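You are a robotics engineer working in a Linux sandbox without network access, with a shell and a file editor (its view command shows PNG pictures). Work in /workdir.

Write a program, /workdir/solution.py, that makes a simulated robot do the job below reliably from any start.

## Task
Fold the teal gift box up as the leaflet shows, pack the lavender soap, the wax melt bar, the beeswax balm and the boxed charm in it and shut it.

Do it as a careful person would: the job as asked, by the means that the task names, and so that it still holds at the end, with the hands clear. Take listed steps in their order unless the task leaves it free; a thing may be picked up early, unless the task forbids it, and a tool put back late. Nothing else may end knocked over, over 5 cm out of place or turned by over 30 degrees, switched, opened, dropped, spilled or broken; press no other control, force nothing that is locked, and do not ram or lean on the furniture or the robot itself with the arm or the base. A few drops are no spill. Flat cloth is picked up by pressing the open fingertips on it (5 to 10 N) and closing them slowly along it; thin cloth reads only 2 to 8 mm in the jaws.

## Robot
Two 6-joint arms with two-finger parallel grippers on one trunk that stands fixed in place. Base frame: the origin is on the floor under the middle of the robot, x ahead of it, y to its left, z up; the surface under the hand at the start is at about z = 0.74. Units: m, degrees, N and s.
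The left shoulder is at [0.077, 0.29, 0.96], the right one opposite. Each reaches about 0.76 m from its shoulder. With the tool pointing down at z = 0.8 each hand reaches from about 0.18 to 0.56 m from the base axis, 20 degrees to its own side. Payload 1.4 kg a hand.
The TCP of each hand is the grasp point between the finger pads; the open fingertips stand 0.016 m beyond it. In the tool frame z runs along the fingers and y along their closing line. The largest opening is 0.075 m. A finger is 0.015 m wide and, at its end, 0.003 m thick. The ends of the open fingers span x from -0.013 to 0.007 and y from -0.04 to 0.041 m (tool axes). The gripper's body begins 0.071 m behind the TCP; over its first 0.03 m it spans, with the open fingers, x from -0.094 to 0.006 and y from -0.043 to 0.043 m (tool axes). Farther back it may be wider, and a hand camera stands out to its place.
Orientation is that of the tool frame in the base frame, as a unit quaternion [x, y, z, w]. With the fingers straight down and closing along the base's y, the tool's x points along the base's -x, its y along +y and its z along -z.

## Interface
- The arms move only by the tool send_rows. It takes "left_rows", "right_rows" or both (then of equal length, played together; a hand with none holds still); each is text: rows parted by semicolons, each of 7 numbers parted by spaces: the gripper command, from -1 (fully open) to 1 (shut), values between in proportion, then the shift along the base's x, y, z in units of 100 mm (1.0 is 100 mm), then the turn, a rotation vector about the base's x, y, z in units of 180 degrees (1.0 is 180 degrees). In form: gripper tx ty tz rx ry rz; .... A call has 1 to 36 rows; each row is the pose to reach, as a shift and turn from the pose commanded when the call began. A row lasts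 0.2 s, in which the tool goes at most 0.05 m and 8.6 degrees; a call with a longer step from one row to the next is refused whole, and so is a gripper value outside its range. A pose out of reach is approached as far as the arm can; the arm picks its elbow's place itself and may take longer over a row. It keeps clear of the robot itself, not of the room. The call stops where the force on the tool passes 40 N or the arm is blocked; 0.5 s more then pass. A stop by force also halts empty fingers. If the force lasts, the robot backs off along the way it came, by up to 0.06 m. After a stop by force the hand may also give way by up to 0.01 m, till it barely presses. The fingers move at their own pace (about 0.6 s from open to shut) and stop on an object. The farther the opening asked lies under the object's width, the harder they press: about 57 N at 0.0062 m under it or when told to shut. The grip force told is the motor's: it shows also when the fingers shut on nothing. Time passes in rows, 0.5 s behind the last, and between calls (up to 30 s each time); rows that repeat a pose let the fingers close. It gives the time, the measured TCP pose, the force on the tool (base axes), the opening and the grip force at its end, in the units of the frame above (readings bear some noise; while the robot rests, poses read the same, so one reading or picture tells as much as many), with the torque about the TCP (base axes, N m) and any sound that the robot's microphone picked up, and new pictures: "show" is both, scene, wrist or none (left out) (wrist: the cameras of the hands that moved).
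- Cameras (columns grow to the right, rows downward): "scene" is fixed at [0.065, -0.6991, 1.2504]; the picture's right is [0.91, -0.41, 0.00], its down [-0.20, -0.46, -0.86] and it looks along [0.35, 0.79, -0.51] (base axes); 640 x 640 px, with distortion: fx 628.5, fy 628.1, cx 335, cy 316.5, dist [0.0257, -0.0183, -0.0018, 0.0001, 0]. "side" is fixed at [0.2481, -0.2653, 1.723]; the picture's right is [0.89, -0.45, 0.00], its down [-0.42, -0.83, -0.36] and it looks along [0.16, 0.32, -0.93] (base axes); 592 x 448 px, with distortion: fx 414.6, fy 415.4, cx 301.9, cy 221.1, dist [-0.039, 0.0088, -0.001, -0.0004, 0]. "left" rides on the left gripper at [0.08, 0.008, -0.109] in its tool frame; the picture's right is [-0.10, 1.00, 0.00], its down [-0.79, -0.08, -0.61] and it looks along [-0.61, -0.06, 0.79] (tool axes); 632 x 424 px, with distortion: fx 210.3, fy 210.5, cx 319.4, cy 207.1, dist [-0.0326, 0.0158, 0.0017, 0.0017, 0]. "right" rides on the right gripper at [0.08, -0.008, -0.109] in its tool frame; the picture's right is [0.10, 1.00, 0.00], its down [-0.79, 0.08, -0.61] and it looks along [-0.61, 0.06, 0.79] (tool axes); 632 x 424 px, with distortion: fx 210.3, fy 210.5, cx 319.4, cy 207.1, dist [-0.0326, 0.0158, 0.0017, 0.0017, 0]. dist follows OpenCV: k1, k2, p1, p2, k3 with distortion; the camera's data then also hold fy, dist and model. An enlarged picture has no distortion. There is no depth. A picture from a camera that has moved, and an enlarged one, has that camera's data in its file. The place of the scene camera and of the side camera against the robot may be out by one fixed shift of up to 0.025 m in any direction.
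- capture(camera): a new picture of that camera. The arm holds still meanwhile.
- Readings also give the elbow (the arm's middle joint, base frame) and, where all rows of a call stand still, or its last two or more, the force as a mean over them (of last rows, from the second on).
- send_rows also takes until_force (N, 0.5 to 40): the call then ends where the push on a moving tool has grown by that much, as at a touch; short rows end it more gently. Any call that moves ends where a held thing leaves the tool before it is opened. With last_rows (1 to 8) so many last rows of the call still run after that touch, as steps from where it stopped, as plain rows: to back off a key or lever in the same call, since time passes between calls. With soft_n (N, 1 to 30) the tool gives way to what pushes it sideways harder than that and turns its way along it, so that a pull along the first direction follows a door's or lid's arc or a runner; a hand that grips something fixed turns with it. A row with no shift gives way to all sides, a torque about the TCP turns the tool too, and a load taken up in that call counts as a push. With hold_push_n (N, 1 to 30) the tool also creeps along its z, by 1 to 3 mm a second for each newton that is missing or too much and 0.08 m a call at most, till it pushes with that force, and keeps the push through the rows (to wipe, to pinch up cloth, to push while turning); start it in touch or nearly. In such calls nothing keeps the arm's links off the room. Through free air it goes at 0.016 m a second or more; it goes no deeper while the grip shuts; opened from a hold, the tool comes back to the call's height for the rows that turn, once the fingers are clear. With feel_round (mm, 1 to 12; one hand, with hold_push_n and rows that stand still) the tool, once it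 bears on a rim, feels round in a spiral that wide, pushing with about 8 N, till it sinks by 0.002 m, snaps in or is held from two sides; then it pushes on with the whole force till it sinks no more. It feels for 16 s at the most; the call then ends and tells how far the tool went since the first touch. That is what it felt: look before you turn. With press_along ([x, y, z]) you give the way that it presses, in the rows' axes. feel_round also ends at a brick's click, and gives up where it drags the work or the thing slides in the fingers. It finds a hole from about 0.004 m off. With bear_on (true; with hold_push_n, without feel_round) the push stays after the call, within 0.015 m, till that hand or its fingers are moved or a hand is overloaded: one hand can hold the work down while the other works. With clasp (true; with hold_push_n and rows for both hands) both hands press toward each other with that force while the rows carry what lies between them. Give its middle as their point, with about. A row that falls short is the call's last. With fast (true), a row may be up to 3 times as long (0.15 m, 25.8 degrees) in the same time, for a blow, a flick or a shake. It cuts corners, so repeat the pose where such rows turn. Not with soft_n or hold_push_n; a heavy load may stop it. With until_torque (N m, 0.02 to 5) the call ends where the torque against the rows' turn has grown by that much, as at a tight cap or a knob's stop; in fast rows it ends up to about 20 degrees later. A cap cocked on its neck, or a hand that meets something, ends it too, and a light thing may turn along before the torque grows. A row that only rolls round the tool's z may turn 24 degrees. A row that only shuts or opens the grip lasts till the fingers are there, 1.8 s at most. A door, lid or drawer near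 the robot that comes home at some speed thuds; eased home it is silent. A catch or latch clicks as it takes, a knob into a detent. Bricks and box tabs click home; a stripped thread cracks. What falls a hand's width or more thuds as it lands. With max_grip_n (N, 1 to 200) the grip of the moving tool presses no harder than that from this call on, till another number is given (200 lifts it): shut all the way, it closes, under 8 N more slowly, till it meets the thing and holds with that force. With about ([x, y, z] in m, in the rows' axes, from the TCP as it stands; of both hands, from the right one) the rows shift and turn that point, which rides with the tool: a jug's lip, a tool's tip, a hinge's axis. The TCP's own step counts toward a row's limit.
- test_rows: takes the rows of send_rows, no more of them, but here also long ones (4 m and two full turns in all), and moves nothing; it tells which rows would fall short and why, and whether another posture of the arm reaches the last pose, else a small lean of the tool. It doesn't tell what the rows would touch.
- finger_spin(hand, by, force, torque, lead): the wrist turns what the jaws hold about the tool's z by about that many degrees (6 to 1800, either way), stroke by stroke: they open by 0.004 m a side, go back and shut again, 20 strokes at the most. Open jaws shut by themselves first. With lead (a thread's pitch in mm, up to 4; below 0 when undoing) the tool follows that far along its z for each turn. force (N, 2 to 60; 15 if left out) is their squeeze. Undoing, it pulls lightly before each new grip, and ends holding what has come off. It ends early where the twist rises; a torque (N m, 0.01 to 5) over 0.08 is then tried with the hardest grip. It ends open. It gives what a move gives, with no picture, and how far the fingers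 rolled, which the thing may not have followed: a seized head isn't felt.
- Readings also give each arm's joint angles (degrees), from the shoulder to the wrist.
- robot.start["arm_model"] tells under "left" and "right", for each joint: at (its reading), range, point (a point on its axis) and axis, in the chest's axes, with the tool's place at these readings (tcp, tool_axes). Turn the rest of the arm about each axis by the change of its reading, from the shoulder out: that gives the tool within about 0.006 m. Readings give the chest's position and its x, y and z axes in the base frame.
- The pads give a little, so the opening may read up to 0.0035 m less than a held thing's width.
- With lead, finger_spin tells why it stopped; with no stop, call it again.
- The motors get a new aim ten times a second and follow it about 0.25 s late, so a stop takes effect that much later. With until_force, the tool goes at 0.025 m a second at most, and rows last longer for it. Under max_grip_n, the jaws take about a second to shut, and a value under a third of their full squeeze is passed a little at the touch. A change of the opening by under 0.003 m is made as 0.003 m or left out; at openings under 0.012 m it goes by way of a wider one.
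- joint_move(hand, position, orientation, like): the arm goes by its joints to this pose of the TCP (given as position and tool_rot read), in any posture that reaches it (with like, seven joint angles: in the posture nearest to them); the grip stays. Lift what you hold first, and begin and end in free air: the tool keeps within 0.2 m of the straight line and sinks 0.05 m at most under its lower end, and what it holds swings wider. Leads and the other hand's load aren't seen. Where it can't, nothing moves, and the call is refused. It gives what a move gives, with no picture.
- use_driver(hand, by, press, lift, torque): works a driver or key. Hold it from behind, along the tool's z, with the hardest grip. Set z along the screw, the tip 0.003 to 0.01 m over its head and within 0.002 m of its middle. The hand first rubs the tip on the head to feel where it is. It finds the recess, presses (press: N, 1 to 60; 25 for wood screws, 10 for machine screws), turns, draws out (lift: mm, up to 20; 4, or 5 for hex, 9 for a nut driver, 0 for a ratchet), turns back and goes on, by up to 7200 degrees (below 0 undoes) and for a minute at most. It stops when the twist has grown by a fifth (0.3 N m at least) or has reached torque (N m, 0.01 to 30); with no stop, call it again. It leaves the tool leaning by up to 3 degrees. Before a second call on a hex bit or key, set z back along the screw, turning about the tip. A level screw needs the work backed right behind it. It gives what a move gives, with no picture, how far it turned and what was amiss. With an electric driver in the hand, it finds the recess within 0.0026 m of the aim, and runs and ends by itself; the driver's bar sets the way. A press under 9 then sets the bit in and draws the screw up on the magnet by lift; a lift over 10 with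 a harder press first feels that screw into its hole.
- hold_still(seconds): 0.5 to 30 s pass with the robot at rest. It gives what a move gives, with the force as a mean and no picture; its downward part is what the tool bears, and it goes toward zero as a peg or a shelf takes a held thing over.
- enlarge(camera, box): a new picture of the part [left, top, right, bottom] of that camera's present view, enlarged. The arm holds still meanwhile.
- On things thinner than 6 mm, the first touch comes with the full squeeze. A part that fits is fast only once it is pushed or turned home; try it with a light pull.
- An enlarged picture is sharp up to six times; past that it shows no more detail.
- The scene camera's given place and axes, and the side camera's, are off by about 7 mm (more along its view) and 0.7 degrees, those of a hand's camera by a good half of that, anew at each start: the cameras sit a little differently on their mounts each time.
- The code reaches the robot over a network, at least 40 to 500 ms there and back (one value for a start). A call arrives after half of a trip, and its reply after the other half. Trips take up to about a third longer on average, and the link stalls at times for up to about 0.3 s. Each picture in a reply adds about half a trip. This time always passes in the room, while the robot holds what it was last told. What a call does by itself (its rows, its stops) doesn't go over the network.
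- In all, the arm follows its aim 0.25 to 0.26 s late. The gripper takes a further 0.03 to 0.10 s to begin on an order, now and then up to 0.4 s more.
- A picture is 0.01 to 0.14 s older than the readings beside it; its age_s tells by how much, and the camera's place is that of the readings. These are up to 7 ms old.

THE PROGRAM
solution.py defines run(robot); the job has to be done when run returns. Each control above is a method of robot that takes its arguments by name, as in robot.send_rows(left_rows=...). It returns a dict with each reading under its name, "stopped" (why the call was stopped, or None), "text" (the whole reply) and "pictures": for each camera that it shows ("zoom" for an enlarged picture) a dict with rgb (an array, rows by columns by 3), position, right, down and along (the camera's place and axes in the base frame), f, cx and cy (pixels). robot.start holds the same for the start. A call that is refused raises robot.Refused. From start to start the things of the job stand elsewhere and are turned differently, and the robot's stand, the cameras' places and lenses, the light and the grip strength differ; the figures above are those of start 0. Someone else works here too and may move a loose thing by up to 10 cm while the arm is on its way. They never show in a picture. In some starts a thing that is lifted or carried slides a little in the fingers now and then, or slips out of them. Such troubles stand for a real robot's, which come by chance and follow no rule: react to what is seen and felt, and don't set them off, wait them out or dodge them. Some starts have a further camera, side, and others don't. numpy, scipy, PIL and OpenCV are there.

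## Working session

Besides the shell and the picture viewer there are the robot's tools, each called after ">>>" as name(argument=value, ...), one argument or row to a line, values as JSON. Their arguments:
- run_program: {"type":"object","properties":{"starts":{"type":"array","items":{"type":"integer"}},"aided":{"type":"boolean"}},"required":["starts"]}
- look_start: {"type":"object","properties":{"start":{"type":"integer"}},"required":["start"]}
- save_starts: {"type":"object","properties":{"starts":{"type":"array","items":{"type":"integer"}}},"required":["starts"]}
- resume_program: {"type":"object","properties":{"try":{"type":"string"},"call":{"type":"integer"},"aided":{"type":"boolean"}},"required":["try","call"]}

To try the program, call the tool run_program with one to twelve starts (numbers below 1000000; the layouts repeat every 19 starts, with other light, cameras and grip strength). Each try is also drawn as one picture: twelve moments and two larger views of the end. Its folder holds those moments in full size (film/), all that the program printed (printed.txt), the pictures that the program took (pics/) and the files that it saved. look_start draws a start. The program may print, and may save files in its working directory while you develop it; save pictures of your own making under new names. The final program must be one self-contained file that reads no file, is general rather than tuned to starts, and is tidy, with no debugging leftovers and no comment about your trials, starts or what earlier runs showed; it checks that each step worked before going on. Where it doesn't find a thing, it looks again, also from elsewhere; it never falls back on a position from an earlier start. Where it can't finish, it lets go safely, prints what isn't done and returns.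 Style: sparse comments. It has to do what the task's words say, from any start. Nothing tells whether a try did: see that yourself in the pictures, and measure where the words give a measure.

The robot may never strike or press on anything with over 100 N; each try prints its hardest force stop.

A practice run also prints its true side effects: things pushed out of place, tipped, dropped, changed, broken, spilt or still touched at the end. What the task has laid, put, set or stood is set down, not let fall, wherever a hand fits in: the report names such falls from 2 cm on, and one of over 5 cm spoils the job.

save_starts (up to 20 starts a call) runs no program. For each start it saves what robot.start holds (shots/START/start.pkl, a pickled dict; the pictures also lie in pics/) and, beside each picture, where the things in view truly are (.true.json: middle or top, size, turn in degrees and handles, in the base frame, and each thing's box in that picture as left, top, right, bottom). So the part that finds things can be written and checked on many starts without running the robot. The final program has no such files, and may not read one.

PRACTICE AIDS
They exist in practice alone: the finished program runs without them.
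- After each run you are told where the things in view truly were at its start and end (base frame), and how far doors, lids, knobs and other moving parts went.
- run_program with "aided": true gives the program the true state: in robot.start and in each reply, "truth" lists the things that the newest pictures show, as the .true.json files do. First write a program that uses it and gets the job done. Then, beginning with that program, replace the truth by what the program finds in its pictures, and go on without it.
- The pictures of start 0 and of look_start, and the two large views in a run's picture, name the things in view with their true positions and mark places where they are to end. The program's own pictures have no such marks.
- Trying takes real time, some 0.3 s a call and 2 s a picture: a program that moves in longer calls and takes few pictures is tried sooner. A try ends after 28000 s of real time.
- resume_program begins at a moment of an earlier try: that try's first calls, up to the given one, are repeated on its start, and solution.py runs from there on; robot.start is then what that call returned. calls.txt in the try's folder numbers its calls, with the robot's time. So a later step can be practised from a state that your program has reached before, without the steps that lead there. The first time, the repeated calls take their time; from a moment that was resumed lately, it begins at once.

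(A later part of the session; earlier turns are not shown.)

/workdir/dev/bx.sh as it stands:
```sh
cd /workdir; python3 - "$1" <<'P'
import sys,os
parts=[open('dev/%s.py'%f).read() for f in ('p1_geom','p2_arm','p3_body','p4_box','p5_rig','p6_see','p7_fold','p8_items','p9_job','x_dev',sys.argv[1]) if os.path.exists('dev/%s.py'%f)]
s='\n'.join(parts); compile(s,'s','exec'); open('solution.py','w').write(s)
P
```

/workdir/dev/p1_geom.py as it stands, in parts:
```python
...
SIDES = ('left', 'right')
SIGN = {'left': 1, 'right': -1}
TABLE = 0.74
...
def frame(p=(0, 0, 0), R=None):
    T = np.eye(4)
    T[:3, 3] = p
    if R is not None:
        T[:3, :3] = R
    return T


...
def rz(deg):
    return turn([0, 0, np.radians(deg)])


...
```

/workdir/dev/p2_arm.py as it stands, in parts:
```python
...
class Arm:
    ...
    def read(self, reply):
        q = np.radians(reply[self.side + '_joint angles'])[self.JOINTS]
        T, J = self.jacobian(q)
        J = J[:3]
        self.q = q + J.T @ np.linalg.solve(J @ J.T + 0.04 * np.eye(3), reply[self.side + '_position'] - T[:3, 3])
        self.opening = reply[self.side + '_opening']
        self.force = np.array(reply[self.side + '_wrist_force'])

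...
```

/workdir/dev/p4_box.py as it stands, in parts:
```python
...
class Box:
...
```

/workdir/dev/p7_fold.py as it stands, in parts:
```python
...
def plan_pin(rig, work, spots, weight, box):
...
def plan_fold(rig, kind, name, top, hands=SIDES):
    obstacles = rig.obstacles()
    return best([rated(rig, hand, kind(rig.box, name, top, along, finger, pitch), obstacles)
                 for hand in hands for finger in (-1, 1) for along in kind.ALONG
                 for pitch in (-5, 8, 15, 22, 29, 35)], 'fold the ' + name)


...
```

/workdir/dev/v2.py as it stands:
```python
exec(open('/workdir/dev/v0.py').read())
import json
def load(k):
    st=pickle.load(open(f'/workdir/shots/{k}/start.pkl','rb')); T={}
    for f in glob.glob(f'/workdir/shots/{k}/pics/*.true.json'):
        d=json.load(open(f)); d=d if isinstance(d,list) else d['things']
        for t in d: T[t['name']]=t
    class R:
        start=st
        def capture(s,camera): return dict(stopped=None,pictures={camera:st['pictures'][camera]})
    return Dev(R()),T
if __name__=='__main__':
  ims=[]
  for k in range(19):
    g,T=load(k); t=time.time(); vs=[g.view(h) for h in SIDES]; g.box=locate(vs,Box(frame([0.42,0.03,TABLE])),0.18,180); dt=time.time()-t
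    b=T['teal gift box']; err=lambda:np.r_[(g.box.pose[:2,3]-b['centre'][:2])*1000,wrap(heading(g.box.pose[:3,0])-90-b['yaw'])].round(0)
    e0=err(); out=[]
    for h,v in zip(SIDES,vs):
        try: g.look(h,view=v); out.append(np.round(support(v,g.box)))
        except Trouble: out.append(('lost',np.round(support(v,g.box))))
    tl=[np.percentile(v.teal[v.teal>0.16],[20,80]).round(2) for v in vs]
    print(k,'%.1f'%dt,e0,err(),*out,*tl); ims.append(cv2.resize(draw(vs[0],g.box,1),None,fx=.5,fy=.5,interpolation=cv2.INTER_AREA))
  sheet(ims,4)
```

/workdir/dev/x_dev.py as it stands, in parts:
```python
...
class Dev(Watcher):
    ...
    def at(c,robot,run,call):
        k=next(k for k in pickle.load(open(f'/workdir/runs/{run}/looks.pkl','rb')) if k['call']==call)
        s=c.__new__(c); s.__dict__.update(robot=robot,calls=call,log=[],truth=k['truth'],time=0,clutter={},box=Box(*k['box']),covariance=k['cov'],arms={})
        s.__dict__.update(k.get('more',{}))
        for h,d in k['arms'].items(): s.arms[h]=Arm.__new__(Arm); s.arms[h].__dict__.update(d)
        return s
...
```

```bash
s=s.replace('''    rig.travel(hand, haul.aim(rig.box, haul.OPENING, 0.05), hold=2)
    rig.look(hand)
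''','''    rig.travel(hand, haul.aim(rig.box, haul.OPENING, 0.05), hold=2)
    recheck(rig, hand)
''')
a=s.index('    def guard(self');b=s.index('    def aim(self, bend')
s=s[:a]+'''    def guard(self, inward, up, weight=0.0):
        """Fingertips astride the wall's outer corner."""
        return tip_at(self.crease - inward * self.out + (up - CARD / 2) * Z, self.attitude(35), 0.01, -self.finger,
                      -weight * (Z + 0.15 * self.out))

    def flush(self, up, weight=0.0):
        """One fingertip over the wall and one over the lid, so that the lid is pressed no further than level."""
        return tip_at(self.crease - 0.004 * self.out + (0.0465 + up) * Z, self.attitude(0), 0.015, self.finger,
                      -weight * Z)

'''+s[b:]
s=s.replace("self.aim(self.top, force=4)]\n","self.aim(self.top, force=4), self.flush(0, 8)]\n")
s+='''

def tuck_flap(rig, front, nudge, back, swing):
    """The hands press toward each other until the span between them shows the flap bent past the wall."""
    span = (tip_of(nudge.aim(nudge.top)) - swing.crease) @ nudge.out + 0.002
    for bend, force in ((55, 0), (70, 1.5), (85, 3), (100, 4.5)):
        rig.move({front: [nudge.aim(bend, force=force)], back: [swing.lead(swing.AJAR, 2, brace=force)]}, step=0.008)
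    for _ in range(6):
        rig.move({front: [nudge.aim(nudge.top, force=force)], back: [swing.lead(swing.AJAR, 2, brace=force)]},
                 step=0.005, hold=2)
        short = (rig.tip(front) - rig.tip(back, swing.finger)) @ nudge.out - span
        rig.say('  nudged', force, short * 1000)
        if short < 0.0005:
            break
        force += min(2, 250 * short + 0.3)
    rig.move({front: [nudge.aim(nudge.top, 167, force)], back: [swing.lead(167, 3.5, brace=force)]}, step=0.005, hold=2)
    rig.note('tucked')
    rig.move({front: [nudge.aim(100, 167), nudge.aim(90, 165, back=0.02)], back: [swing.lead(168, 2.5, brace=1)] * 2},
             step=0.005)
'''
open('p7_fold.py','w').write(s)
P
cat > p9_job.py <<'P'

# Places of the box: with the lid away from the robot, and with the lid to its right.
LENGTHWISE = frame([0.375, 0, TABLE])
CROSSWISE = frame([0.38, 0.025, TABLE], rz(-90))
LOCKED = {'front wall': 89.5, 'wall top': 81, 'inner wall': 98} \
    | {f'{side} {name}': 90 for side in SIDES for name in ('side', 'front ear')}
SHUT = {'back wall': 88, 'lid': 92, 'lid flap': 87} | {f'{side} back ear': 89 for side in SIDES}
ANY = range(-60, 120, 3)


def survey(rig):
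    """Finds the blank, and learns each arm's errors by looking at it from several postures."""
    rig.find_blank()
    for hand in SIDES:
        rig.glance(hand)
    rig.move({hand: [rest_aim(hand)] for hand in SIDES})
    for hand, sign in SIGN.items():
        flip, trimmed, seen = np.array([1, sign, 1]), False, 0
        middle = np.clip(rig.box.at(40, 0) * flip, [0.36, 0, 0], [0.43, 0.1, 1])
        for shift, yaw, lean in (([-0.03, 0.12, 0.08], 0, [0, 40, 0]), ([0.1, 0.06, 0.1], -20, [-25, 0, 0]),
                                 ([-0.02, 0.03, 0.1], -70, [0, 0, 0]), ([0, 0.1, 0.1], 50, [0, 0, 0])):
            rig.travel(hand, tool_at(frame((middle + shift) * flip, attitude(yaw * sign, lean * flip))), hold=3)
            trimmed = trimmed or rig.find_fingertips(hand)
            seen += rig.glance(hand) is not None
        rig.travel(hand, rest_aim(hand))
        rig.say('surveyed', hand, trimmed, seen)
        if seen < 2:
            raise Trouble(f'the {hand} hand does not see the box')


def clear_table(rig):
    """Sets aside the items that lie where the box is to be folded and turned."""
    search(rig, ITEMS)
    boxes = slide_path(rig.box, LENGTHWISE, 1) + slide_path(Box(LENGTHWISE), CROSSWISE, 1)
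    for name in ITEMS:
        for _ in range(5):
            if clearance(rig, name, rig.things[name][:3, 3], boxes) > 0.07:
                break
            shift_item(rig, name, boxes, False)


def bring(rig, goal):
    for _ in range(6):
        miss = gap(rig.box.pose, goal)
        if np.linalg.norm(miss[:3]) < 0.015 and abs(miss[5]) < 0.08:
            return
        plan = plan_haul(rig, rig.box, goal)
        rig.say('haul', plan.hand, plan.stroke.name, round(plan.score, 2))
        drag(rig, plan.hand, plan.stroke)
    raise Trouble('the box does not slide into place')


def aimed(rig, work, unsure=None):
    recheck(rig, work.hand, unsure)
    return type(work.stroke)(rig.box, *work.stroke.recipe)


def begin(rig, work, pin):
    """Pins the card, and fits the stroke to where the working hand then sees it."""
    press(rig, pin)
    rig.travel(work.hand, work.stroke.keys()[0], hold=2)
    return aimed(rig, work)


def pry_up(rig, name):
    for _ in range(4):
        work = plan_fold(rig, Pry, name, 28)
        rig.say('pry', name, work.hand, round(work.score, 2), work.stroke.recipe[2:])
        make_way(rig, work)
        rig.travel(work.hand, work.stroke.keys()[0], hold=2)
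        if lift_edge(rig, work.hand, aimed(rig, work)):
            rig.box = rig.box.bent({name: 12})
            aimed(rig, work, {name: range(8, 30, 2)})
            return
    raise Trouble(f'the {name} does not lift')


def fold_flat(rig, name, top, spots, seconds=4):
    """Overfolds a panel that lies on the table, so that it stays up."""
    for _ in range(4):
        if rig.box.angles[name] > 0.5 * top:
            return
        if rig.box.angles[name] < 8:
            pry_up(rig, name)
        work = plan_fold(rig, Flip, name, top)
        pin = plan_pin(rig, work, [rig.box.at(*spot, 3) for spot in spots], 22, rig.box)
        rig.plans(name, work, pin)
        turn_over(rig, work.hand, begin(rig, work, pin), rig.box.angles[name], seconds)
        let_up(rig, pin)
        # Folded nearly flat, a side bends its ears back against the card under them.
        ears = [ear for ear, panel in PANELS.items() if panel.parent == name and ear.endswith('ear')]
        rig.box = rig.box.bent({name: SET * top} | dict.fromkeys(ears, -40))
        aimed(rig, work, {name: range(0, 120, 3)} | dict.fromkeys(ears, range(-60, 10, 4)))
    raise Trouble(f'the {name} does not stay up')


def fold_side(rig, side):
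    fold_flat(rig, f'{side} side', 156, [(0, -SIGN[side] * y) for y in (25, 45)], 8)


def ease(rig, side):
    try:
        return min(plan_fold(rig, kind, f'{side} side', top).score for kind, top in ((Pry, 28), (Flip, 156)))
    except Trouble:
        return -9


def fold_sides(rig):
    """The side that is easier to reach goes up where the blank lies, and is the handle to bring it near."""
    if all(rig.box.angles[f'{side} side'] < 70 for side in SIDES):
        fold_side(rig, max(SIDES, key=lambda side: ease(rig, side) + rig.box.angles[f'{side} side'] / 10))
    bring(rig, LENGTHWISE)
    for side in SIDES:
        fold_side(rig, side)


def fold_ear(rig, side, end, top):
    name = f'{side} {end} ear'
    for _ in range(4):
        if rig.box.angles[name] > 52:
            return
        bring(rig, LENGTHWISE)
        work = plan_tuck(rig, rig.box, name, top, (side,))
        spots = [rig.box.at(25 if end == 'front' else -25, -SIGN[side] * 35, 3), rig.box.at(150, -SIGN[side] * 40, 3)]
        pin = plan_pin(rig, work, spots, 14, rig.box)
        rig.plans(name, work, pin)
        swing_in(rig, work.hand, begin(rig, work, pin), 3)
        let_up(rig, pin)
        rig.box = rig.box.bent({name: 0.7 * top})
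        aimed(rig, work, {name: ANY})
    raise Trouble(f'the {name} does not stay in')


def fold_ears(rig):
    for side in SIDES:
        fold_ear(rig, side, 'back', 118)
        fold_ear(rig, side, 'front', 105)


def fold_wings(rig):
    for side in SIDES:
        bring(rig, LENGTHWISE)
        fold_flat(rig, f'{side} lid wing', 168, [(195, -SIGN[side] * y) for y in (5, 20, 35)])


def crease_front(rig):
    """One hand lifts the box by a side wall, so that the other can get under the front and bend it up."""
    work = plan_fold(rig, Roll, 'front wall', 90)
    hand, holder = work.hand, other(work.hand)
    haul = plan_haul(rig, rig.box, rig.box.pose, [holder]).stroke
    rig.travel(hand, rest_aim(hand))
    take_wall(rig, holder, haul)
    rig.travel(hand, work.stroke.keys()[0], hold=2)
    roll = aimed(rig, work)
    roll.crease += 0.055 * rig.box.way(PANELS[haul.name].out)
    rig.move({hand: [roll.place(-0.115, 0.02, 40), roll.place(-0.115, 0.002, 40)]})
    rig.move({holder: [haul.aim(rig.box, up=0.03)]}, step=0.015)
    rig.move({hand: [roll.place(-0.085, 0.002, 40)]}, step=0.015)
    rig.move({holder: [haul.aim(rig.box), haul.aim(rig.box, weight=6)]}, step=0.015)
    rig.move({hand: [roll.lead(angle) for angle in range(10, 61, 10)]}, step=0.01, hold=10)
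    rig.move({hand: [roll.lead(30), roll.place(-0.115, 0.03, 40), roll.keys()[0]]})
    leave_wall(rig, holder, haul)
    aimed(rig, work, {'front wall': range(0, 60, 2)})


def fold_front(rig):
    bring(rig, CROSSWISE)
    crease_front(rig)
    work = plan_fold(rig, Roll, 'front wall', 90)
    pin = plan_pin(rig, work, [rig.box.at(30, y, 3) for y in (0, 40, -40)], 22, rig.box)
    rig.plans('front', work, pin)
    roll = begin(rig, work, pin)
    locked = roll_over(rig, work.hand, roll) and click_home(rig, work.hand, roll)
    if not locked:
        raise Trouble('the tabs have not clicked')
    let_up(rig, pin)
    rig.box = rig.box.bent(LOCKED)
    aimed(rig, work)


def fold_flap(rig):
    bring(rig, CROSSWISE)
    fold_flat(rig, 'lid flap', 105, [(195, 0), (180, 30), (180, -30)], 3)


def raise_back(rig):
    """Lifts the lid by a wing until the back crease takes a set, then leads the back wall upright."""
    bring(rig, CROSSWISE)
    boxes = [rig.box.bent({'back wall': angle, 'lid': 0.12 * angle}) for angle in np.linspace(0, 48, 7)]
    work = plan_fold(rig, Swing, 'back wall', 102)
    hand = work.hand
    lift = best([rated(rig, hand, Haul(boxes, f'{side} lid wing', 0.025, finger, lean * rig.box.way(X)), np.empty((0, 4)))
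                 for side in SIDES for finger in (-1, 1) for lean in (0, 10, 20)], 'lift the lid')
    both = lift._replace(balls=np.r_[lift.balls, work.balls], ordered=np.r_[lift.ordered, work.ordered])
    pin = plan_pin(rig, both, [rig.box.at(x, 0, 3) for x in (0, -20)], 14, rig.box)
    rig.plans('back', work, pin)
    press(rig, pin)
    take_wall(rig, hand, lift.stroke, 10)
    rig.move({hand: [lift.stroke.aim(box) for box in boxes[1:]]}, step=0.02, hold=12)
    rig.move({hand: [lift.stroke.aim(box) for box in boxes[5:1:-1]]}, step=0.02)
    rig.box = rig.box.bent(boxes[2].angles)
    leave_wall(rig, hand, lift.stroke)
    swing = aimed(rig, work, {'back wall': range(0, 40, 2)})
    start = rig.box.angles['back wall'] + rig.box.angles['lid']
    rig.travel(hand, swing.before(start))
    rig.move({hand: [swing.lead(start, back=0.01)] + [swing.lead(a, 1) for a in np.linspace(start, swing.top, 9)]},
             step=0.02, hold=10)
    rig.move({hand: [swing.lead(angle) for angle in (85, 70, 55, 40)] + [swing.before(40)]}, step=0.02)
    rig.box = rig.box.bent({'back wall': 43, 'lid': 1})
    rig.travel(hand, rest_aim(hand))
    let_up(rig, pin)
    rig.look(pin.hand, {'back wall': range(0, 90, 2)})


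def pack(rig):
    for _ in range(3):
        for name in ITEMS:
            for _ in range(5):
                if in_box(rig, name):
                    break
                shift_item(rig, name, [rig.box], True)
        search(rig, ITEMS, [('left', over_box(rig))])
        if all(in_box(rig, name) for name in ITEMS):
            return
    raise Trouble('not everything lies in the box')


def shut_lid(rig):
    bring(rig, CROSSWISE)
    work = plan_fold(rig, Nudge, 'front wall', 108)
    front, back = work.hand, other(work.hand)
    rig.travel(back, rest_aim(back))
    rig.travel(front, work.stroke.guard(0, 0.08), hold=2)
    nudge = aimed(rig, work)
    rig.move({front: [nudge.guard(0.003, 0.056)]}, step=0.015)
    rig.settle(front)
    rig.move({front: [nudge.guard(0.004, 0.048), nudge.guard(0.005, 0.048, 9)]}, step=0.005, hold=2)
    swing = plan_fold(rig, Swing, 'back wall', 180, [back]).stroke
    rig.say('shut', front, work.score, nudge.recipe, swing.recipe)
    start = rig.box.angles['back wall'] + rig.box.angles['lid']
    rig.travel(back, swing.before(start))
    rig.move({back: [swing.lead(start, back=0.01)] + [swing.lead(a, 1) for a in np.linspace(start, 115, 8)]}, step=0.02)
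    rig.move({back: [swing.lead(angle, 1.5) for angle in (125, 135, 142, 146)]}, step=0.012)
    rig.move({front: [nudge.guard(0.005, 0.05), nudge.guard(0, 0.058), nudge.guard(-0.035, 0.06), nudge.keys()[0]]},
             step=0.015)
    rig.move({back: [swing.lead(angle, 2) for angle in (151, 156, swing.AJAR)]}, step=0.008, hold=2)
    rig.note('ajar')
    tuck_flap(rig, front, nudge, back, swing)
    rig.move({front: [nudge.guard(-0.02, 0.1), nudge.flush(0.05)]}, step=0.02)
    rig.settle(front)
    rig.note('over')
    rig.move({front: [nudge.flush(0), nudge.flush(0, 9)], back: [swing.lead(178, brace=1.5)] * 2}, step=0.006, hold=8)
    rig.note('flush')
    rig.move({front: [nudge.flush(0), nudge.flush(0.06)], back: [swing.lead(178), swing.lead(178, back=0.06)]}, step=0.015)
    rig.move({hand: [rest_aim(hand)] for hand in SIDES}, hold=20)
    rig.box = rig.box.bent(SHUT)
    rig.look(front, {'lid': range(40, 100, 3), 'back wall': range(40, 95, 3)})
    if rig.box.angles['back wall'] + rig.box.angles['lid'] < 172:
        raise Trouble('the lid has sprung open')


STEPS = (survey, clear_table, fold_sides, fold_ears, fold_wings, fold_front, fold_flap, raise_back, pack, shut_lid)
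P
python3 - <<'P'
s=open('/workdir/dev/x_dev.py').read()
s=s[:s.index("    def items(s):")]+'''short=lambda k:''.join(w[0] for w in k.split())+k[-1]
def run_steps(g,first=0,last=99):
    try:
        for step in STEPS[first:last]:
            step(g); g.checkpoint(step.__name__)
        g.note('end',cam='scene')
    except Trouble as e:
        print('TROUBLE',step.__name__,g.calls,e); g.note('end',cam='scene')
    finally: g.save()
'''
s=s.replace("""    def say(s,*w):
""","""    def say(s,*w):
        if w[0]=='  sight':
            t=s.truth.get(w[1])
            if w[2]>0.3: print(s.calls,*w[:3],t and t['call']==s.calls and np.r_[(w[3][:2,3]-t['centre'][:2])*1000,wrap(heading(w[3][:3,0])-t['yaw'],180)].round())
            return
""").replace("s.call('capture',camera=cam); b=","s.call('capture',camera=cam if cam in s.cams else 'scene'); b=").replace("s.calls=0; s.log=[];","s.cams=list(robot.start['pictures']); s.calls=0; s.log=[];")
open('/workdir/dev/x_dev.py','w').write(s)
P
cat > e16.py <<'P'
def run(robot):
    import sys
    sys.stdout=open('out.txt','w',buffering=1)
    try: run_steps(Dev(robot))
    finally: sys.stdout=sys.__stdout__
P
sh bx.sh e16
cat > fake.py <<'P'
# kinematic stand-in for the robot: checks that a program runs through
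import pickle,sys,json,glob,os
import numpy as np
os.chdir('/tmp')
exec(compile(open('/workdir/solution.py').read(),'/workdir/solution.py','exec'))
class Fake:
    t=0
    def reply(s):
        r=dict(stopped=None,time=round(s.t,1),text='',heard='click click')
        for h,a in RIG.arms.items():
            q=np.zeros(7); q[Arm.JOINTS]=np.degrees(a.goal); r.update({h+'_joint angles':q,h+'_position':a.fk(a.goal)[:3,3],h+'_opening':a.width or 0.05,h+'_wrist_force':[0,0,0]})
        return r
    def send_rows(s,**kw):
        for k,v in kw.items():
            if k.endswith('_rows'):
                a=np.array([r.split() for r in v.split(';')],float); d=np.diff(np.vstack([np.zeros(7),a]),axis=0); assert len(a)<=36 and np.linalg.norm(d[:,1:4],axis=1).max()<0.5
        s.t+=0.2*len(a)+0.7; return s.reply()
    def hold_still(s,seconds): s.t+=seconds; return s.reply()
Dev.find_blank=lambda g:setattr(g,'box',g.true_box())
Dev.find_fingertips=lambda g,h:True
def look(g,h,unsure=None,view=None):
    if unsure and 'front wall' in unsure: g.box=g.box.bent({'front wall':20})
    return 1
Dev.look=look; Dev.view=lambda g,h:type('V',(),{})(); Dev.note=lambda *a,**k:0; Dev.save=Dev.checkpoint=lambda *a:0
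Item.seek=lambda s,v,c,span:(0,c); Carry.holds=lambda s,a:True
def sight(rig,name,view,centre,span):
    t=rig.truth[name]
    if span<0.3: rig.things[name]=centre
    elif name not in rig.things: rig.things[name]=frame([*t['centre'][:2],TABLE],rz(t['yaw']))
    return True
_say=Dev.say
Dev.say=lambda g,*w: w[0].startswith(('  ','surv','plunge','squeez')) or _say(g,*w)
for k in sys.argv[2:]:
    st=pickle.load(open(f'/workdir/shots/{k}/start.pkl','rb')); T={}
    for f in glob.glob(f'/workdir/shots/{k}/pics/*.true.json'):
        for t in json.load(open(f))['things']: T[t['name']]=t
    st['truth']=list(T.values()); R=Fake(); R.start=st; RIG=Dev(R); t0=time.time(); print('=====',k)
    run_steps(RIG,0,int(sys.argv[1])); print('time',R.t,RIG.calls,round(time.time()-t0))
P
python3 fake.py 99 6
```

```text
===== 6
! 1  ['heard: click click']
! 2  ['heard: click click']
! 3  ['heard: click click']
! 4  ['heard: click click']
! 5  ['heard: click click']
! 6  ['heard: click click']
! 7  ['heard: click click']
! 8  ['heard: click click']
! 9  ['heard: click click']
! 10  ['heard: click click']
! 11  ['heard: click click']
! 12  ['heard: click click']
12 shift lavender soap left Carry 0.96 [0.33 0.33 0.74]
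! 13  ['heard: click click']
! 14  ['heard: click click']
! 15  ['heard: click click']
! 16  ['heard: click click']
! 17  ['heard: click click']
! 18  ['heard: click click']
! 19  ['heard: click click']
! 20  ['heard: click click']
! 21  ['heard: click click']
! 22  ['heard: click click']
22 shift wax melt bar left Carry 1.03 [0.48 0.33 0.74]
! 23  ['heard: click click']
! 24  ['heard: click click']
! 25  ['heard: click click']
! 26  ['heard: click click']
! 27  ['heard: click click']
! 28  ['heard: click click']
! 29  ['heard: click click']
! 30  ['heard: click click']
! 31  ['heard: click click']
! 32  ['heard: click click']
32 shift boxed charm right Carry 0.93 [ 0.33 -0.43  0.74]
! 33  ['heard: click click']
! 34  ['heard: click click']
! 35  ['heard: click click']
! 36  ['heard: click click']
! 37  ['heard: click click']
! 38  ['heard: click click']
! 39  ['heard: click click']
! 40  ['heard: click click']
! 41  ['heard: click click']
! 42  ['heard: click click']
42 shift beeswax balm right Carry 0.97 [ 0.48 -0.43  0.74]
! 43  ['heard: click click']
! 44  ['heard: click click']
! 45  ['heard: click click']
! 46  ['heard: click click']
! 47  ['heard: click click']
! 48  ['heard: click click']
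! 49  ['heard: click click']
! 50  ['heard: click click']
! 51  ['heard: click click']
! 52  ['heard: click click']
52 pry left side left 1.0 (0, 1, 8)
! 53  ['heard: click click']
! 54  ['heard: click click']
! 55  ['heard: click click']
! 56  ['heard: click click']
! 57  ['heard: click click']
! 58  ['heard: click click']
! 59  ['heard: click click']
! 60  ['heard: click click']
! 61  ['heard: click click']
! 62  ['heard: click click']
! 63  ['heard: click click']
left side left 1.0 (0, 1, 8) pin 0.93 22 [  0. -25.] [ 0.09  0.15 -0.98]
! 64  ['heard: click click']
! 65  ['heard: click click']
! 66  ['heard: click click']
! 67  ['heard: click click']
! 68  ['heard: click click']
! 69  ['heard: click click']
! 70  ['heard: click click']
! 71  ['heard: click click']
! 72  ['heard: click click']
! 73  ['heard: click click']
! 74  ['heard: click click']
! 75  ['heard: click click']
! 76  ['heard: click click']
! 77  ['heard: click click']
! 78  ['heard: click click']
! 79  ['heard: click click']
79 haul left left side 1.0
! 80  ['heard: click click']
! 81  ['heard: click click']
! 82  ['heard: click click']
! 83  ['heard: click click']
! 84  ['heard: click click']
! 85  ['heard: click click']
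! 86  ['heard: click click']
86 pry right side right 1.0 (0, -1, 8)
! 87  ['heard: click click']
! 88  ['heard: click click']
! 89  ['heard: click click']
! 90  ['heard: click click']
! 91  ['heard: click click']
! 92  ['heard: click click']
! 93  ['heard: click click']
! 94  ['heard: click click']
! 95  ['heard: click click']
! 96  ['heard: click click']
! 97  ['heard: click click']
! 98  ['heard: click click']
right side right 1.0 (0, -1, 8) pin 0.93 22 [ 0. 25.] [ 0.05 -0.17 -0.98]
! 99  ['heard: click click']
! 100  ['heard: click click']
! 101  ['heard: click click']
! 102  ['heard: click click']
! 103  ['heard: click click']
! 104  ['heard: click click']
! 105  ['heard: click click']
! 106  ['heard: click click']
! 107  ['heard: click click']
! 108  ['heard: click click']
! 109  ['heard: click click']
! 110  ['heard: click click']
! 111  ['heard: click click']
! 112  ['heard: click click']
! 113  ['heard: click click']
! 114  ['heard: click click']
left back ear left 0.87 (-75, array([-10.57,   5.68,   0.  ])) pin 0.81 14 [150. -40.] [ 0.1   0.42 -0.9 ]
! 115  ['heard: click click']
! 116  ['heard: click click']
! 117  ['heard: click click']
! 118  ['heard: click click']
! 119  ['heard: click click']
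! 120  ['heard: click click']
! 121  ['heard: click click']
! 122  ['heard: click click']
! 123  ['heard: click click']
! 124  ['heard: click click']
! 125  ['heard: click click']
left front ear left 0.76 (-120, array([-0.,  0.,  0.])) pin 0.98 14 [ 25. -35.] [-0.05  0.17 -0.98]
! 126  ['heard: click click']
! 127  ['heard: click click']
! 128  ['heard: click click']
! 129  ['heard: click click']
! 130  ['heard: click click']
! 131  ['heard: click click']
! 132  ['heard: click click']
! 133  ['heard: click click']
! 134  ['heard: click click']
! 135  ['heard: click click']
! 136  ['heard: click click']
! 137  ['heard: click click']
right back ear right 0.87 (-75, array([-10.57,  -5.68,   0.  ])) pin 0.81 14 [150.  40.] [ 0.26 -0.33 -0.91]
! 138  ['heard: click click']
! 139  ['heard: click click']
! 140  ['heard: click click']
! 141  ['heard: click click']
! 142  ['heard: click click']
! 143  ['heard: click click']
! 144  ['heard: click click']
! 145  ['heard: click click']
! 146  ['heard: click click']
! 147  ['heard: click click']
! 148  ['heard: click click']
! 149  ['heard: click click']
right front ear right 0.76 (-120, array([-0., -0.,  0.])) pin 0.98 14 [25. 35.] [-0.06 -0.16 -0.98]
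! 150  ['heard: click click']
! 151  ['heard: click click']
! 152  ['heard: click click']
! 153  ['heard: click click']
! 154  ['heard: click click']
! 155  ['heard: click click']
! 156  ['heard: click click']
! 157  ['heard: click click']
! 158  ['heard: click click']
! 159  ['heard: click click']
! 160  ['heard: click click']
! 161  ['heard: click click']
161 pry left lid wing left 0.67 (0, 1, 29)
! 162  ['heard: click click']
! 163  ['heard: click click']
! 164  ['heard: click click']
! 165  ['heard: click click']
! 166  ['heard: click click']
! 167  ['heard: click click']
! 168  ['heard: click click']
! 169  ['heard: click click']
! 170  ['heard: click click']
! 171  ['heard: click click']
! 172  ['heard: click click']
left lid wing left 0.98 (0, 1, 15) pin 0.78 17 [195. -20.] [ 0.21  0.24 -0.95]
! 173  ['heard: click click']
! 174  ['heard: click click']
! 175  ['heard: click click']
! 176  ['heard: click click']
! 177  ['heard: click click']
! 178  ['heard: click click']
! 179  ['heard: click click']
! 180  ['heard: click click']
! 181  ['heard: click click']
! 182  ['heard: click click']
! 183  ['heard: click click']
! 184  ['heard: click click']
! 185  ['heard: click click']
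! 186  ['heard: click click']
! 187  ['heard: click click']
! 188  ['heard: click click']
188 pry right lid wing right 0.67 (0, -1, 29)
! 189  ['heard: click click']
! 190  ['heard: click click']
! 191  ['heard: click click']
! 192  ['heard: click click']
! 193  ['heard: click click']
! 194  ['heard: click click']
! 195  ['heard: click click']
! 196  ['heard: click click']
! 197  ['heard: click click']
! 198  ['heard: click click']
! 199  ['heard: click click']
right lid wing right 0.98 (0, -1, 15) pin 0.78 17 [195.  20.] [ 0.2  -0.25 -0.95]
! 200  ['heard: click click']
! 201  ['heard: click click']
! 202  ['heard: click click']
! 203  ['heard: click click']
! 204  ['heard: click click']
! 205  ['heard: click click']
! 206  ['heard: click click']
! 207  ['heard: click click']
! 208  ['heard: click click']
! 209  ['heard: click click']
! 210  ['heard: click click']
! 211  ['heard: click click']
! 212  ['heard: click click']
! 213  ['heard: click click']
! 214  ['heard: click click']
! 215  ['heard: click click']
215 haul left left side 0.83
! 216  ['heard: click click']
! 217  ['heard: click click']
! 218  ['heard: click click']
! 219  ['heard: click click']
! 220  ['heard: click click']
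! 221  ['heard: click click']
! 222  ['heard: click click']
! 223  ['heard: click click']
! 224  ['heard: click click']
! 225  ['heard: click click']
! 226  ['heard: click click']
! 227  ['heard: click click']
! 228  ['heard: click click']
! 229  ['heard: click click']
! 230  ['heard: click click']
! 231  ['heard: click click']
! 232  ['heard: click click']
! 233  ['heard: click click']
! 234  ['heard: click click']
! 235  ['heard: click click']
front left 1.0 (0, 1, 8) pin 0.66 22 [30.  0.] [ 0.12  0.49 -0.87]
! 236  ['heard: click click']
! 237  ['heard: click click']
! 238  ['heard: click click']
! 239  ['heard: click click']
! 240  ['heard: click click']
! 241  ['heard: click click']
! 242  ['heard: click click']
! 243  ['heard: click click']
! 244  ['heard: click click']
! 245  ['heard: click click']
! 246  ['heard: click click']
! 247  ['heard: click click']
! 248  ['heard: click click']
248 pry lid flap right 1.0 (0, -1, 8)
! 249  ['heard: click click']
! 250  ['heard: click click']
! 251  ['heard: click click']
! 252  ['heard: click click']
! 253  ['heard: click click']
! 254  ['heard: click click']
! 255  ['heard: click click']
! 256  ['heard: click click']
! 257  ['heard: click click']
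! 258  ['heard: click click']
! 259  ['heard: click click']
lid flap right 1.0 (0, -1, 8) pin 0.82 18 [195.   0.] [ 0.13 -0.31 -0.94]
! 260  ['heard: click click']
! 261  ['heard: click click']
! 262  ['heard: click click']
! 263  ['heard: click click']
! 264  ['heard: click click']
! 265  ['heard: click click']
! 266  ['heard: click click']
! 267  ['heard: click click']
! 268  ['heard: click click']
! 269  ['heard: click click']
! 270  ['heard: click click']
! 271  ['heard: click click']
! 272  ['heard: click click']
! 273  ['heard: click click']
back right 1.0 (0, -1, 8) pin 0.93 14 [0. 0.] [-0.08 -0.16 -0.98]
! 274  ['heard: click click']
! 275  ['heard: click click']
! 276  ['heard: click click']
! 277  ['heard: click click']
! 278  ['heard: click click']
! 279  ['heard: click click']
! 280  ['heard: click click']
! 281  ['heard: click click']
! 282  ['heard: click click']
! 283  ['heard: click click']
! 284  ['heard: click click']
! 285  ['heard: click click']
! 286  ['heard: click click']
! 287  ['heard: click click']
! 288  ['heard: click click']
288 shift lavender soap left Carry 1.0 [ 0.34 -0.    0.74]
! 289  ['heard: click click']
! 290  ['heard: click click']
! 291  ['heard: click click']
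! 292  ['heard: click click']
! 293  ['heard: click click']
! 294  ['heard: click click']
! 295  ['heard: click click']
! 296  ['heard: click click']
! 297  ['heard: click click']
! 298  ['heard: click click']
298 shift wax melt bar left Carry 1.0 [0.41 0.06 0.74]
! 299  ['heard: click click']
! 300  ['heard: click click']
! 301  ['heard: click click']
! 302  ['heard: click click']
! 303  ['heard: click click']
! 304  ['heard: click click']
! 305  ['heard: click click']
! 306  ['heard: click click']
! 307  ['heard: click click']
! 308  ['heard: click click']
308 shift boxed charm right Carry 1.0 [0.34 0.05 0.74]
! 309  ['heard: click click']
! 310  ['heard: click click']
! 311  ['heard: click click']
! 312  ['heard: click click']
! 313  ['heard: click click']
! 314  ['heard: click click']
! 315  ['heard: click click']
! 316  ['heard: click click']
! 317  ['heard: click click']
! 318  ['heard: click click']
! 319  ['heard: click click']
319 shift beeswax balm right Carry 1.0 [ 0.42 -0.    0.74]
! 320  ['heard: click click']
! 321  ['heard: click click']
! 322  ['heard: click click']
! 323  ['heard: click click']
! 324  ['heard: click click']
! 325  ['heard: click click']
! 326  ['heard: click click']
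! 327  ['heard: click click']
! 328  ['heard: click click']
! 329  ['heard: click click']
! 330  ['heard: click click']
! 331  ['heard: click click']
! 332  ['heard: click click']
! 333  ['heard: click click']
! 334  ['heard: click click']
334 shut left 1.0 ('front wall', 108, 0, 1, 8) ('back wall', 180, 0, -1, 15)
! 335  ['heard: click click']
! 336  ['heard: click click']
! 337  ['heard: click click']
! 338  ['heard: click click']
! 339  ['heard: click click']
! 340  ['heard: click click']
! 341  ['heard: click click']
! 342  ['heard: click click']
! 343  ['heard: click click']
! 344  ['heard: click click']
! 345  ['heard: click click']
! 346  ['heard: click click']
! 347  ['heard: click click']
! 348  ['heard: click click']
! 349  ['heard: click click']
! 350  ['heard: click click']
! 351  ['heard: click click']
! 352  ['heard: click click']
! 353  ['heard: click click']
! 354  ['heard: click click']
! 355  ['heard: click click']
time 765.0999999999996 355 43
```

```bash
cd /workdir/dev; sed -i 's/if rig.box.angles\[name\] < 8:/if rig.box.angles[name] < 15:/' p9_job.py; sed -i "s/r=dict(stopped=None,time=round(s.t,1),text='',heard='click click')/r=dict(stopped=None,time=round(s.t,1),text='')/; s/^_say=Dev.say/click_home=lambda *a:True\n_say=Dev.say/" fake.py; sh bx.sh e16; (python3 fake.py 3 0 1 2 3 4 5 7 8 9 > /tmp/f1.txt 2>&1 &  python3 fake.py 3 10 11 12 13 14 15 16 17 18 > /tmp/f2.txt 2>&1; wait); cat /tmp/f1.txt /tmp/f2.txt | sed -E 's/^[0-9]+ //; s/shift [a-z]+ (melt )?//; s/ 0.74\]/]/; s/Carry //; s/ \[ *-?[0-9.]+ +-?[0-9.]+ +-0.[0-9]+ *\]$//; s/left/L/g; s/right/R/g' | tr '\n' ';' | sed 's/=====/\n/g'
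```

```text
 0;soap L 0.72 [0.33 0.48];charm R 0.96 [ 0.33 -0.43 ];balm R 0.98 [ 0.48 -0.43 ];pry R side R 1.0 (0, -1, 8);R side R 1.0 (0, -1, 8) pin 0.86 22 [-0. 45.] [-0. -0. -1.];haul R R side 1.0;pry L side L 1.0 (0, 1, 8);L side L 1.0 (0, 1, 8) pin 0.93 22 [  0. -25.];time 221.40000000000012 104 20;
 1;charm R 0.84 [ 0.33 -0.43 ];balm R 0.86 [ 0.48 -0.43 ];pry L side L 1.0 (0, 1, 8);L side L 1.0 (0, 1, 8) pin 0.86 22 [  0. -45.] [ 0.01 -0.01 -1.  ];haul L L side 1.0;pry R side R 1.0 (0, -1, 8);R side R 1.0 (0, -1, 8) pin 0.93 22 [ 0. 25.];time 203.80000000000004 94 18;
 2;soap L 0.82 [0.33 0.33];bar L Draw 0.86 [0.5  0.21];bar L 0.89 [0.48 0.33];charm R Draw 0.86 [ 0.49 -0.2  ];charm R 0.74 [ 0.33 -0.52 ];pry L side R 1.0 (0, -1, 8);L side R 1.0 (0, -1, 8) pin 0.89 22 [  0. -25.];haul R L side 0.36;haul L L side 0.4;pry R side R 1.0 (0, -1, 8);R side R 1.0 (0, -1, 8) pin 0.93 22 [ 0. 25.];time 270.3000000000002 119 28;
 3;soap L 0.86 [0.48 0.52];bar L 0.77 [0.33 0.52];charm R 0.89 [ 0.33 -0.43 ];balm L Draw 0.65 [ 0.6  -0.06 ];balm R 0.82 [ 0.48 -0.43 ];pry L side L 1.0 (0, -1, 8);L side R 0.98 (0, -1, 15) pin 0.98 21 [  0. -25.];haul L L side 0.52;haul L L side 1.0;pry R side R 1.0 (0, -1, 8);R side R 1.0 (0, -1, 8) pin 0.93 22 [ 0. 25.];time 280.8000000000002 126 38;
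 4;soap L 0.87 [0.33 0.38];charm R 0.9 [ 0.33 -0.43 ];balm R 0.9 [ 0.48 -0.43 ];pry L side L 1.0 (0, 1, 8);L side L 1.0 (0, 1, 8) pin 0.78 17 [  0. -45.];haul L L side 1.0;pry R side R 1.0 (0, -1, 8);R side R 1.0 (0, -1, 8) pin 0.93 22 [ 0. 25.];time 220.5000000000002 103 20;
 5;soap R 0.71 [ 0.43 -0.43 ];charm R 0.79 [ 0.33 -0.52 ];pry R side L 1.0 (0, -1, 8);TROUBLE fold_sides 44 no hand can hold the card down;time 106.9 44 9;
 7;bar L 0.89 [0.33 0.43];charm L 0.84 [0.48 0.43];balm R 0.98 [ 0.33 -0.43 ];pry R side L 1.0 (0, -1, 8);R side R 1.0 (0, -1, 8) pin 0.98 22 [ 0. 25.];haul R R side 0.93;pry L side L 1.0 (0, 1, 8);L side L 1.0 (0, 1, 8) pin 0.93 22 [  0. -25.];time 223.30000000000018 103 19;
 8;soap L 1.01 [0.33 0.38];charm R 0.9 [ 0.33 -0.43 ];balm R 0.97 [ 0.48 -0.43 ];pry L side L 1.0 (0, 1, 8);L side L 1.0 (0, 1, 8) pin 0.89 20 [ -0. -25.];haul L L side 0.93;pry R side R 1.0 (0, -1, 8);R side R 1.0 (0, -1, 8) pin 0.93 22 [ 0. 25.];time 222.0000000000002 104 19;
 9;soap L 0.92 [0.48 0.38];charm R 0.86 [ 0.33 -0.43 ];balm R 0.98 [ 0.48 -0.43 ];pry R side L 1.0 (0, 1, 8);R side L 1.0 (0, 1, 8) pin 0.88 19 [ 0. 25.];haul R R side 0.38;haul R R side 1.0;pry L side L 1.0 (0, 1, 8);L side L 1.0 (0, 1, 8) pin 0.93 22 [  0. -25.];time 244.00000000000017 112 22;
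 10;soap L 0.98 [0.33 0.33];bar L 0.91 [0.48 0.33];charm R 0.92 [ 0.33 -0.43 ];pry L side L 1.0 (0, 1, 8);L side L 1.0 (0, 1, 8) pin 0.89 22 [  0. -25.];haul L L side 0.93;pry R side R 1.0 (0, -1, 8);R side R 1.0 (0, -1, 8) pin 0.93 22 [ 0. 25.];time 220.80000000000018 104 14;
 11;soap L 0.87 [0.33 0.38];bar L 1.02 [0.48 0.33];balm R 0.65 [ 0.33 -0.52 ];pry L side L 1.0 (0, 1, 8);L side L 1.0 (0, 1, 8) pin 0.91 22 [  0. -25.] [-0.03  0.03 -1.  ];haul L L side 1.0;pry R side R 1.0 (0, -1, 8);R side R 1.0 (0, -1, 8) pin 0.93 22 [ 0. 25.];time 222.40000000000015 104 19;
 12;soap L 0.85 [0.33 0.48];bar L Draw 0.85 [0.52 0.27];bar L 0.87 [0.48 0.48];charm R 0.97 [ 0.33 -0.43 ];balm R 0.97 [ 0.48 -0.43 ];pry L side L 1.0 (0, -1, 8);L side R 1.0 (0, -1, 8) pin 0.98 22 [  0. -25.];haul L L side 0.58;haul L L side 1.0;pry R side R 1.0 (0, -1, 8);R side R 1.0 (0, -1, 8) pin 0.93 22 [ 0. 25.];time 267.5000000000002 125 30;
 13;soap L 0.98 [0.33 0.33];bar L Draw 0.25 [0.35 0.18];bar L 0.9 [0.48 0.33];charm R 0.83 [ 0.33 -0.43 ];balm R 0.25 [ 0.48 -0.43 ];pry R side R 1.0 (0, -1, 8);R side R 1.0 (0, -1, 8) pin 0.86 22 [-0. 45.] [ 0.  0. -1.];haul R R side 1.0;pry L side L 1.0 (0, 1, 8);L side L 1.0 (0, 1, 8) pin 0.93 22 [  0. -25.];time 255.2000000000002 118 23;
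 14;soap L 0.97 [0.48 0.33];bar L 0.85 [0.33 0.33];charm R 0.75 [ 0.33 -0.52 ];balm R 0.95 [ 0.48 -0.48 ];pry L side R 1.0 (0, -1, 8);L side R 1.0 (0, -1, 8) pin 0.89 21 [  0. -25.];haul R L side 0.36;haul L L side 0.73;pry R side R 1.0 (0, -1, 8);R side R 1.0 (0, -1, 8) pin 0.93 22 [ 0. 25.];time 258.7000000000003 121 23;
 15;charm R 0.89 [ 0.33 -0.43 ];balm L 0.93 [0.48 0.33];pry L side L 1.0 (0, 1, 8);L side L 1.0 (0, 1, 8) pin 0.93 21 [ -0. -25.];haul L L side 1.0;pry R side R 1.0 (0, -1, 8);R side R 1.0 (0, -1, 8) pin 0.93 22 [ 0. 25.];time 208.60000000000008 94 18;
 16;bar L 1.03 [0.48 0.33];charm L 0.83 [0.33 0.43];balm R 0.97 [ 0.33 -0.43 ];pry L side L 1.0 (0, 1, 8);L side L 1.0 (0, 1, 8) pin 0.89 19 [  0. -25.];haul L L side 1.0;pry R side R 1.0 (0, -1, 8);R side R 1.0 (0, -1, 8) pin 0.93 22 [ 0. 25.];time 224.90000000000018 105 19;
 17;soap L 0.95 [0.33 0.33];bar L 0.9 [0.48 0.33];pry L side R 1.0 (0, 1, 8);L side L 1.0 (0, 1, 8) pin 0.93 22 [  0. -25.];haul L L side 1.0;pry R side R 1.0 (0, -1, 8);R side R 1.0 (0, -1, 8) pin 0.93 22 [-0. 25.];time 203.3000000000001 93 11;
 18;soap L 0.93 [0.33 0.33];bar L 0.79 [0.48 0.33];pry R side R 1.0 (0, -1, 8);R side R 1.0 (0, -1, 8) pin 0.93 20 [ 0. 25.];haul R R side 1.0;pry L side L 1.0 (0, 1, 8);L side L 1.0 (0, 1, 8) pin 0.93 22 [  0. -25.];time 208.20000000000005 94 12;
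```

```bash
cd /workdir/dev; cat old_twist.py | head -50; cat > t7.py <<'P'
exec(open('/workdir/dev/v2.py').read().split("if __name__")[0])
g,T=load(5)
for x,y,yaw in [(.455,.135,250),(.455,.135,270),(.4,0,270),(.35,0,270),(.5,0,270),(.4,.15,90),(.5,.1,120),(.45,0,45),(.52,0,0),(.3,-.15,230),(.3,.15,60)]:
  g.box=Box(frame([x,y,TABLE],rz(yaw))); out=[]
  for side in SIDES:
    sc=[]
    try:
        sc.append(plan_fold(g,Pry,side+' side',28).score); w=plan_fold(g,Flip,side+' side',156); sc.append(w.score)
        sc.append(plan_pin(g,w,[g.box.at(0,-SIGN[side]*y,3) for y in (25,45)],22,g.box).score)
    except Trouble as e: pass
    for sp in ([(0,-SIGN[side]*70)],[(50,-SIGN[side]*45),(-50,-SIGN[side]*45)],[(110,0),(-110,0)]):
        try: sc.append(plan_pin(g,w,[g.box.at(*p,3) for p in sp],22,g.box).score)
        except Trouble: sc.append(-9)
    out.append(np.round(sc,2))
  print(x,y,yaw,*out)
P
python3 t7.py
```

```text
class Twist:
    """An ear, taken from above, turns with the wrist."""
    OPENING = 0.03

    def __init__(self, box, name, end, finger, lean):
        panel = PANELS[name]
        self.box, self.name, self.end, self.finger, self.lean = box, name, end, finger, lean
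        self.place = panel.crease + 0.033 * panel.out + 0.026 * PANELS[panel.parent].out
        self.cost = np.linalg.norm(lean) / 150

    def aim(self, angle, opening=0.0, up=0.0, upright=0.0):
        wall = PANELS[self.name].parent
        angles = {self.name: angle, wall: ramp(upright, [0, 1], [self.box.angles[wall], 87])}
        return tool_at(frame(up * Z) @ astride(self.box.bent(angles).frames(), self.name, self.place, self.finger,
                                               self.lean), opening)

    def keys(self):
        start = self.box.angles[self.name]
        return [self.aim(start, self.OPENING, 0.045), self.aim(start, self.OPENING),
                self.aim((start + self.end) / 2, upright=1), self.aim(self.end, upright=1),
                self.aim(SET * self.end, self.OPENING, 0.045)]


def plan_twist(rig, box, name, top):
    obstacles, spot = rig.obstacles(box), carry(box.pose, PANELS[name].crease)
    plans = []
    for end in [top, *np.arange(top - 25, box.angles[name] / SET + 25, -10)]:
        for hand, finger, lean in itertools.product(SIDES, (-1, 1), (0, -10, 12, 24)):
            twist = Twist(box, name, end, finger, lean * toward_shoulder(rig, hand, spot))
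            twist.cost += (0.3 + (top - end) / 400) * (end < top)
            plans.append(rated(rig, hand, twist, obstacles))
    return best(plans, 'fold the ' + name)


def turn_in(rig, hand, twist, seconds):
    start, end, wide = twist.box.angles[twist.name], twist.end, twist.OPENING
    rig.travel(hand, twist.aim(start, wide, 0.045))
    rig.move({hand: [twist.aim(start, wide)]}, step=0.02)
    rig.grip(hand, 0.0, 12)
    rig.note('grip', rig.arms[hand].opening)
    rig.move({hand: [twist.aim(a, upright=ramp(a, [start, end], [0.3, 1])) for a in np.linspace(start, end, 9)]})
    rig.call('hold_still', seconds=seconds)
    rig.note('top')
    rig.move({hand: [twist.aim(a, upright=1) for a in np.linspace(end, SET * end + 8, 5)[1:]]})
    rig.grip(hand, wide)
    rig.move({hand: [twist.aim(SET * end, wide), twist.aim(SET * end, wide, 0.045)]}, step=0.02)

Traceback (most recent call last):
  File "/workdir/dev/t7.py", line 12, in <module>
    try: sc.append(plan_pin(g,w,[g.box.at(*p,3) for p in sp],22,g.box).score)
                              ^
NameError: name 'w' is not defined
```

```bash
cd /workdir/dev; python3 - <<'P'
s=open('t7.py').read()
s=s.replace("    sc=[]\n","    sc=[]; w=None\n").replace("    for sp in (","    if w:\n     for sp in (")
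open('t7.py','w').write(s)
P
python3 t7.py
```

```text
0.455 0.135 250 [] [ 1.    1.   -9.    0.08  0.97]
0.455 0.135 270 [0.61] [ 1.    1.   -9.   -9.    0.94]
0.4 0 270 [0.93] [1.   1.   0.25 0.71 0.85 0.99]
0.35 0 270 [0.98] [0.01]
0.5 0 270 [] [ 0.95  1.   -9.   -9.    0.96]
0.4 0.15 90 [ 1.    1.   -9.   -9.    0.93] [1.]
0.5 0.1 120 [ 1.  1. -9. -9. -9.] [0.93]
0.45 0 45 [1.   1.   0.93 0.93 0.92 0.9 ] [0.98 0.93 0.89 0.93 0.97 0.92]
0.52 0 0 [0.95 1.   0.89 0.92 0.92 0.88] [0.95 1.   0.89 0.92 0.91 0.88]
0.3 -0.15 230 [1.   1.   0.66 0.25 0.88 0.86] []
0.3 0.15 60 [] [0.98 0.95 0.59 0.49 0.91 0.99]
```

```bash
cd /workdir/dev; grep -il "drag\|slide\|twist" e*.py x_*.py h*.py; for f in e5 e6 e7 e9; do echo "--$f"; head -c 700 $f.py; done; ls ../runs | wc -l; du -sh ../runs; df -h /workdir | tail -1
```

```text
--e5

def side(g,h,v=False):
    s=SIGN[h]; o='left' if h=='right' else 'right'; name=h+' side'
    g.move(**{h:[at(g,[0,s*150,40],rx(-s*12)@DOWN,0.075,s)],o:[at(g,[0,-s*15,30],rx(s*25)@DOWN)]})
    g.move(**{h:[at(g,[0,s*146,10],rx(-s*12)@DOWN,0.075,s)],o:[at(g,[0,-s*15,8],rx(s*25)@DOWN)]}); g.settle(h,o)
    g.move(**{o:[at(g,[0,-s*15,3],rx(s*25)@DOWN),at(g,[0,-s*15,3],rx(s*25)@DOWN,F=(0,s*3,-22))]})
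    P=lambda y,z,F=(0,0,0),t=12,op=0.075:at(g,[0,s*y,z],rx(-s*t)@DOWN,op,s,F)
    g.move(step=0.004,**{h:[P(141,0),P(141,0,(0,0,-2)),P(137,0,(0,-s*3,-2)),P(137,0,(0,-s*11,-2))]})
    p0=tip_now(g,h,s); print(g.calls,'edge',p0)
    sweep(g,h,[0,s*(abs(p0[1])-46),p0[2]],[s,0,0],p0,[0,5,10,15,20,25,29--e6

def run(robot):
    import time
    g=Rig.resume(robot,'/workdir/runs/015_start6/s1.pkl'); h='right'; s=-1; name='right side'
    P=lambda y,z,F=(0,0,0),t=12,op=0.075:at(g,[0,s*y,z],rx(-s*t)@DOWN,op,s,F)
    try:
        g.move(step=0.01,**{h:[P(145,30,t=35),P(160,70,t=35)]})
        g.move(step=0.02,**{h:[P(160,70,t=35,op=0),P(145,20,t=35,op=0)]})
        for top,wait in ((110,0),(110,0),(110,10),(110,30),(110,60),(110,120)):
            a0=40; p0=np.array([0,s*(91.5+36*np.cos(np.radians(a0))),36*np.sin(np.radians(a0))])
            g.move(step=0.01,**{h:[P(abs(p0[1]),p0[2],t=35,op=0)]})
            sweep(g,h,[0,s*91.5,0],[s,0,0],p0,[0,30,top-a0-15,top-a0],lambda a:rx(-s*(35-a*0.15))@DOWN,--e7

def run(robot):
    g=Rig.resume(robot,'/workdir/runs/007_start6/cal.pkl')
    try:
        side(g,'right'); unpin(g,'left'); side(g,'left'); g.checkpoint('sides')
        ear(g,'left',-1); ear(g,'left',1); unpin(g,'right')
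        g.move(hold=0,left=[pin_pose(g,'left',[0,15],65),pin_pose(g,'left',[0,15],10)],right=[at(g,[0,-120,70],rx(15)@DOWN)]*2); pin(g,'left',[0,15])
        ear(g,'right',1); ear(g,'right',-1); g.checkpoint('ears')
    finally: g.save()
--e9

def run(robot):
    g=Rig.resume(robot,'/workdir/runs/022_start6/sides.pkl'); g.pinned=rx(25)@DOWN
    try:
        ear(g,'left',1,1); ear(g,'left',1,-1); unpin(g,'right')
        g.move(right=[at(g,[0,-120,80],rx(20)@ry(-10)@DOWN)],hold=0); pin(g,'left',(0,20),(0,1,0),20)
        ear(g,'right',-1,1); ear(g,'right',-1,-1); unpin(g,'left'); g.checkpoint('ears')
        pin(g,'left',(40,35),(0,1,0),28); g.checkpoint('pin')
        c,n,sg,pt,axis=pry(g,'right',(-76.5,-10),(-1,0,0),96.5,'front wall',top=30,N=10,T=4.5,low=15); g.checkpoint('pried')
        print(angs(g,'right','front wall','wall top','inner wall'))
    finally: g.save()
71
1.9G	../runs
/dev/vda        252G  3.4G   78G   5% /
```

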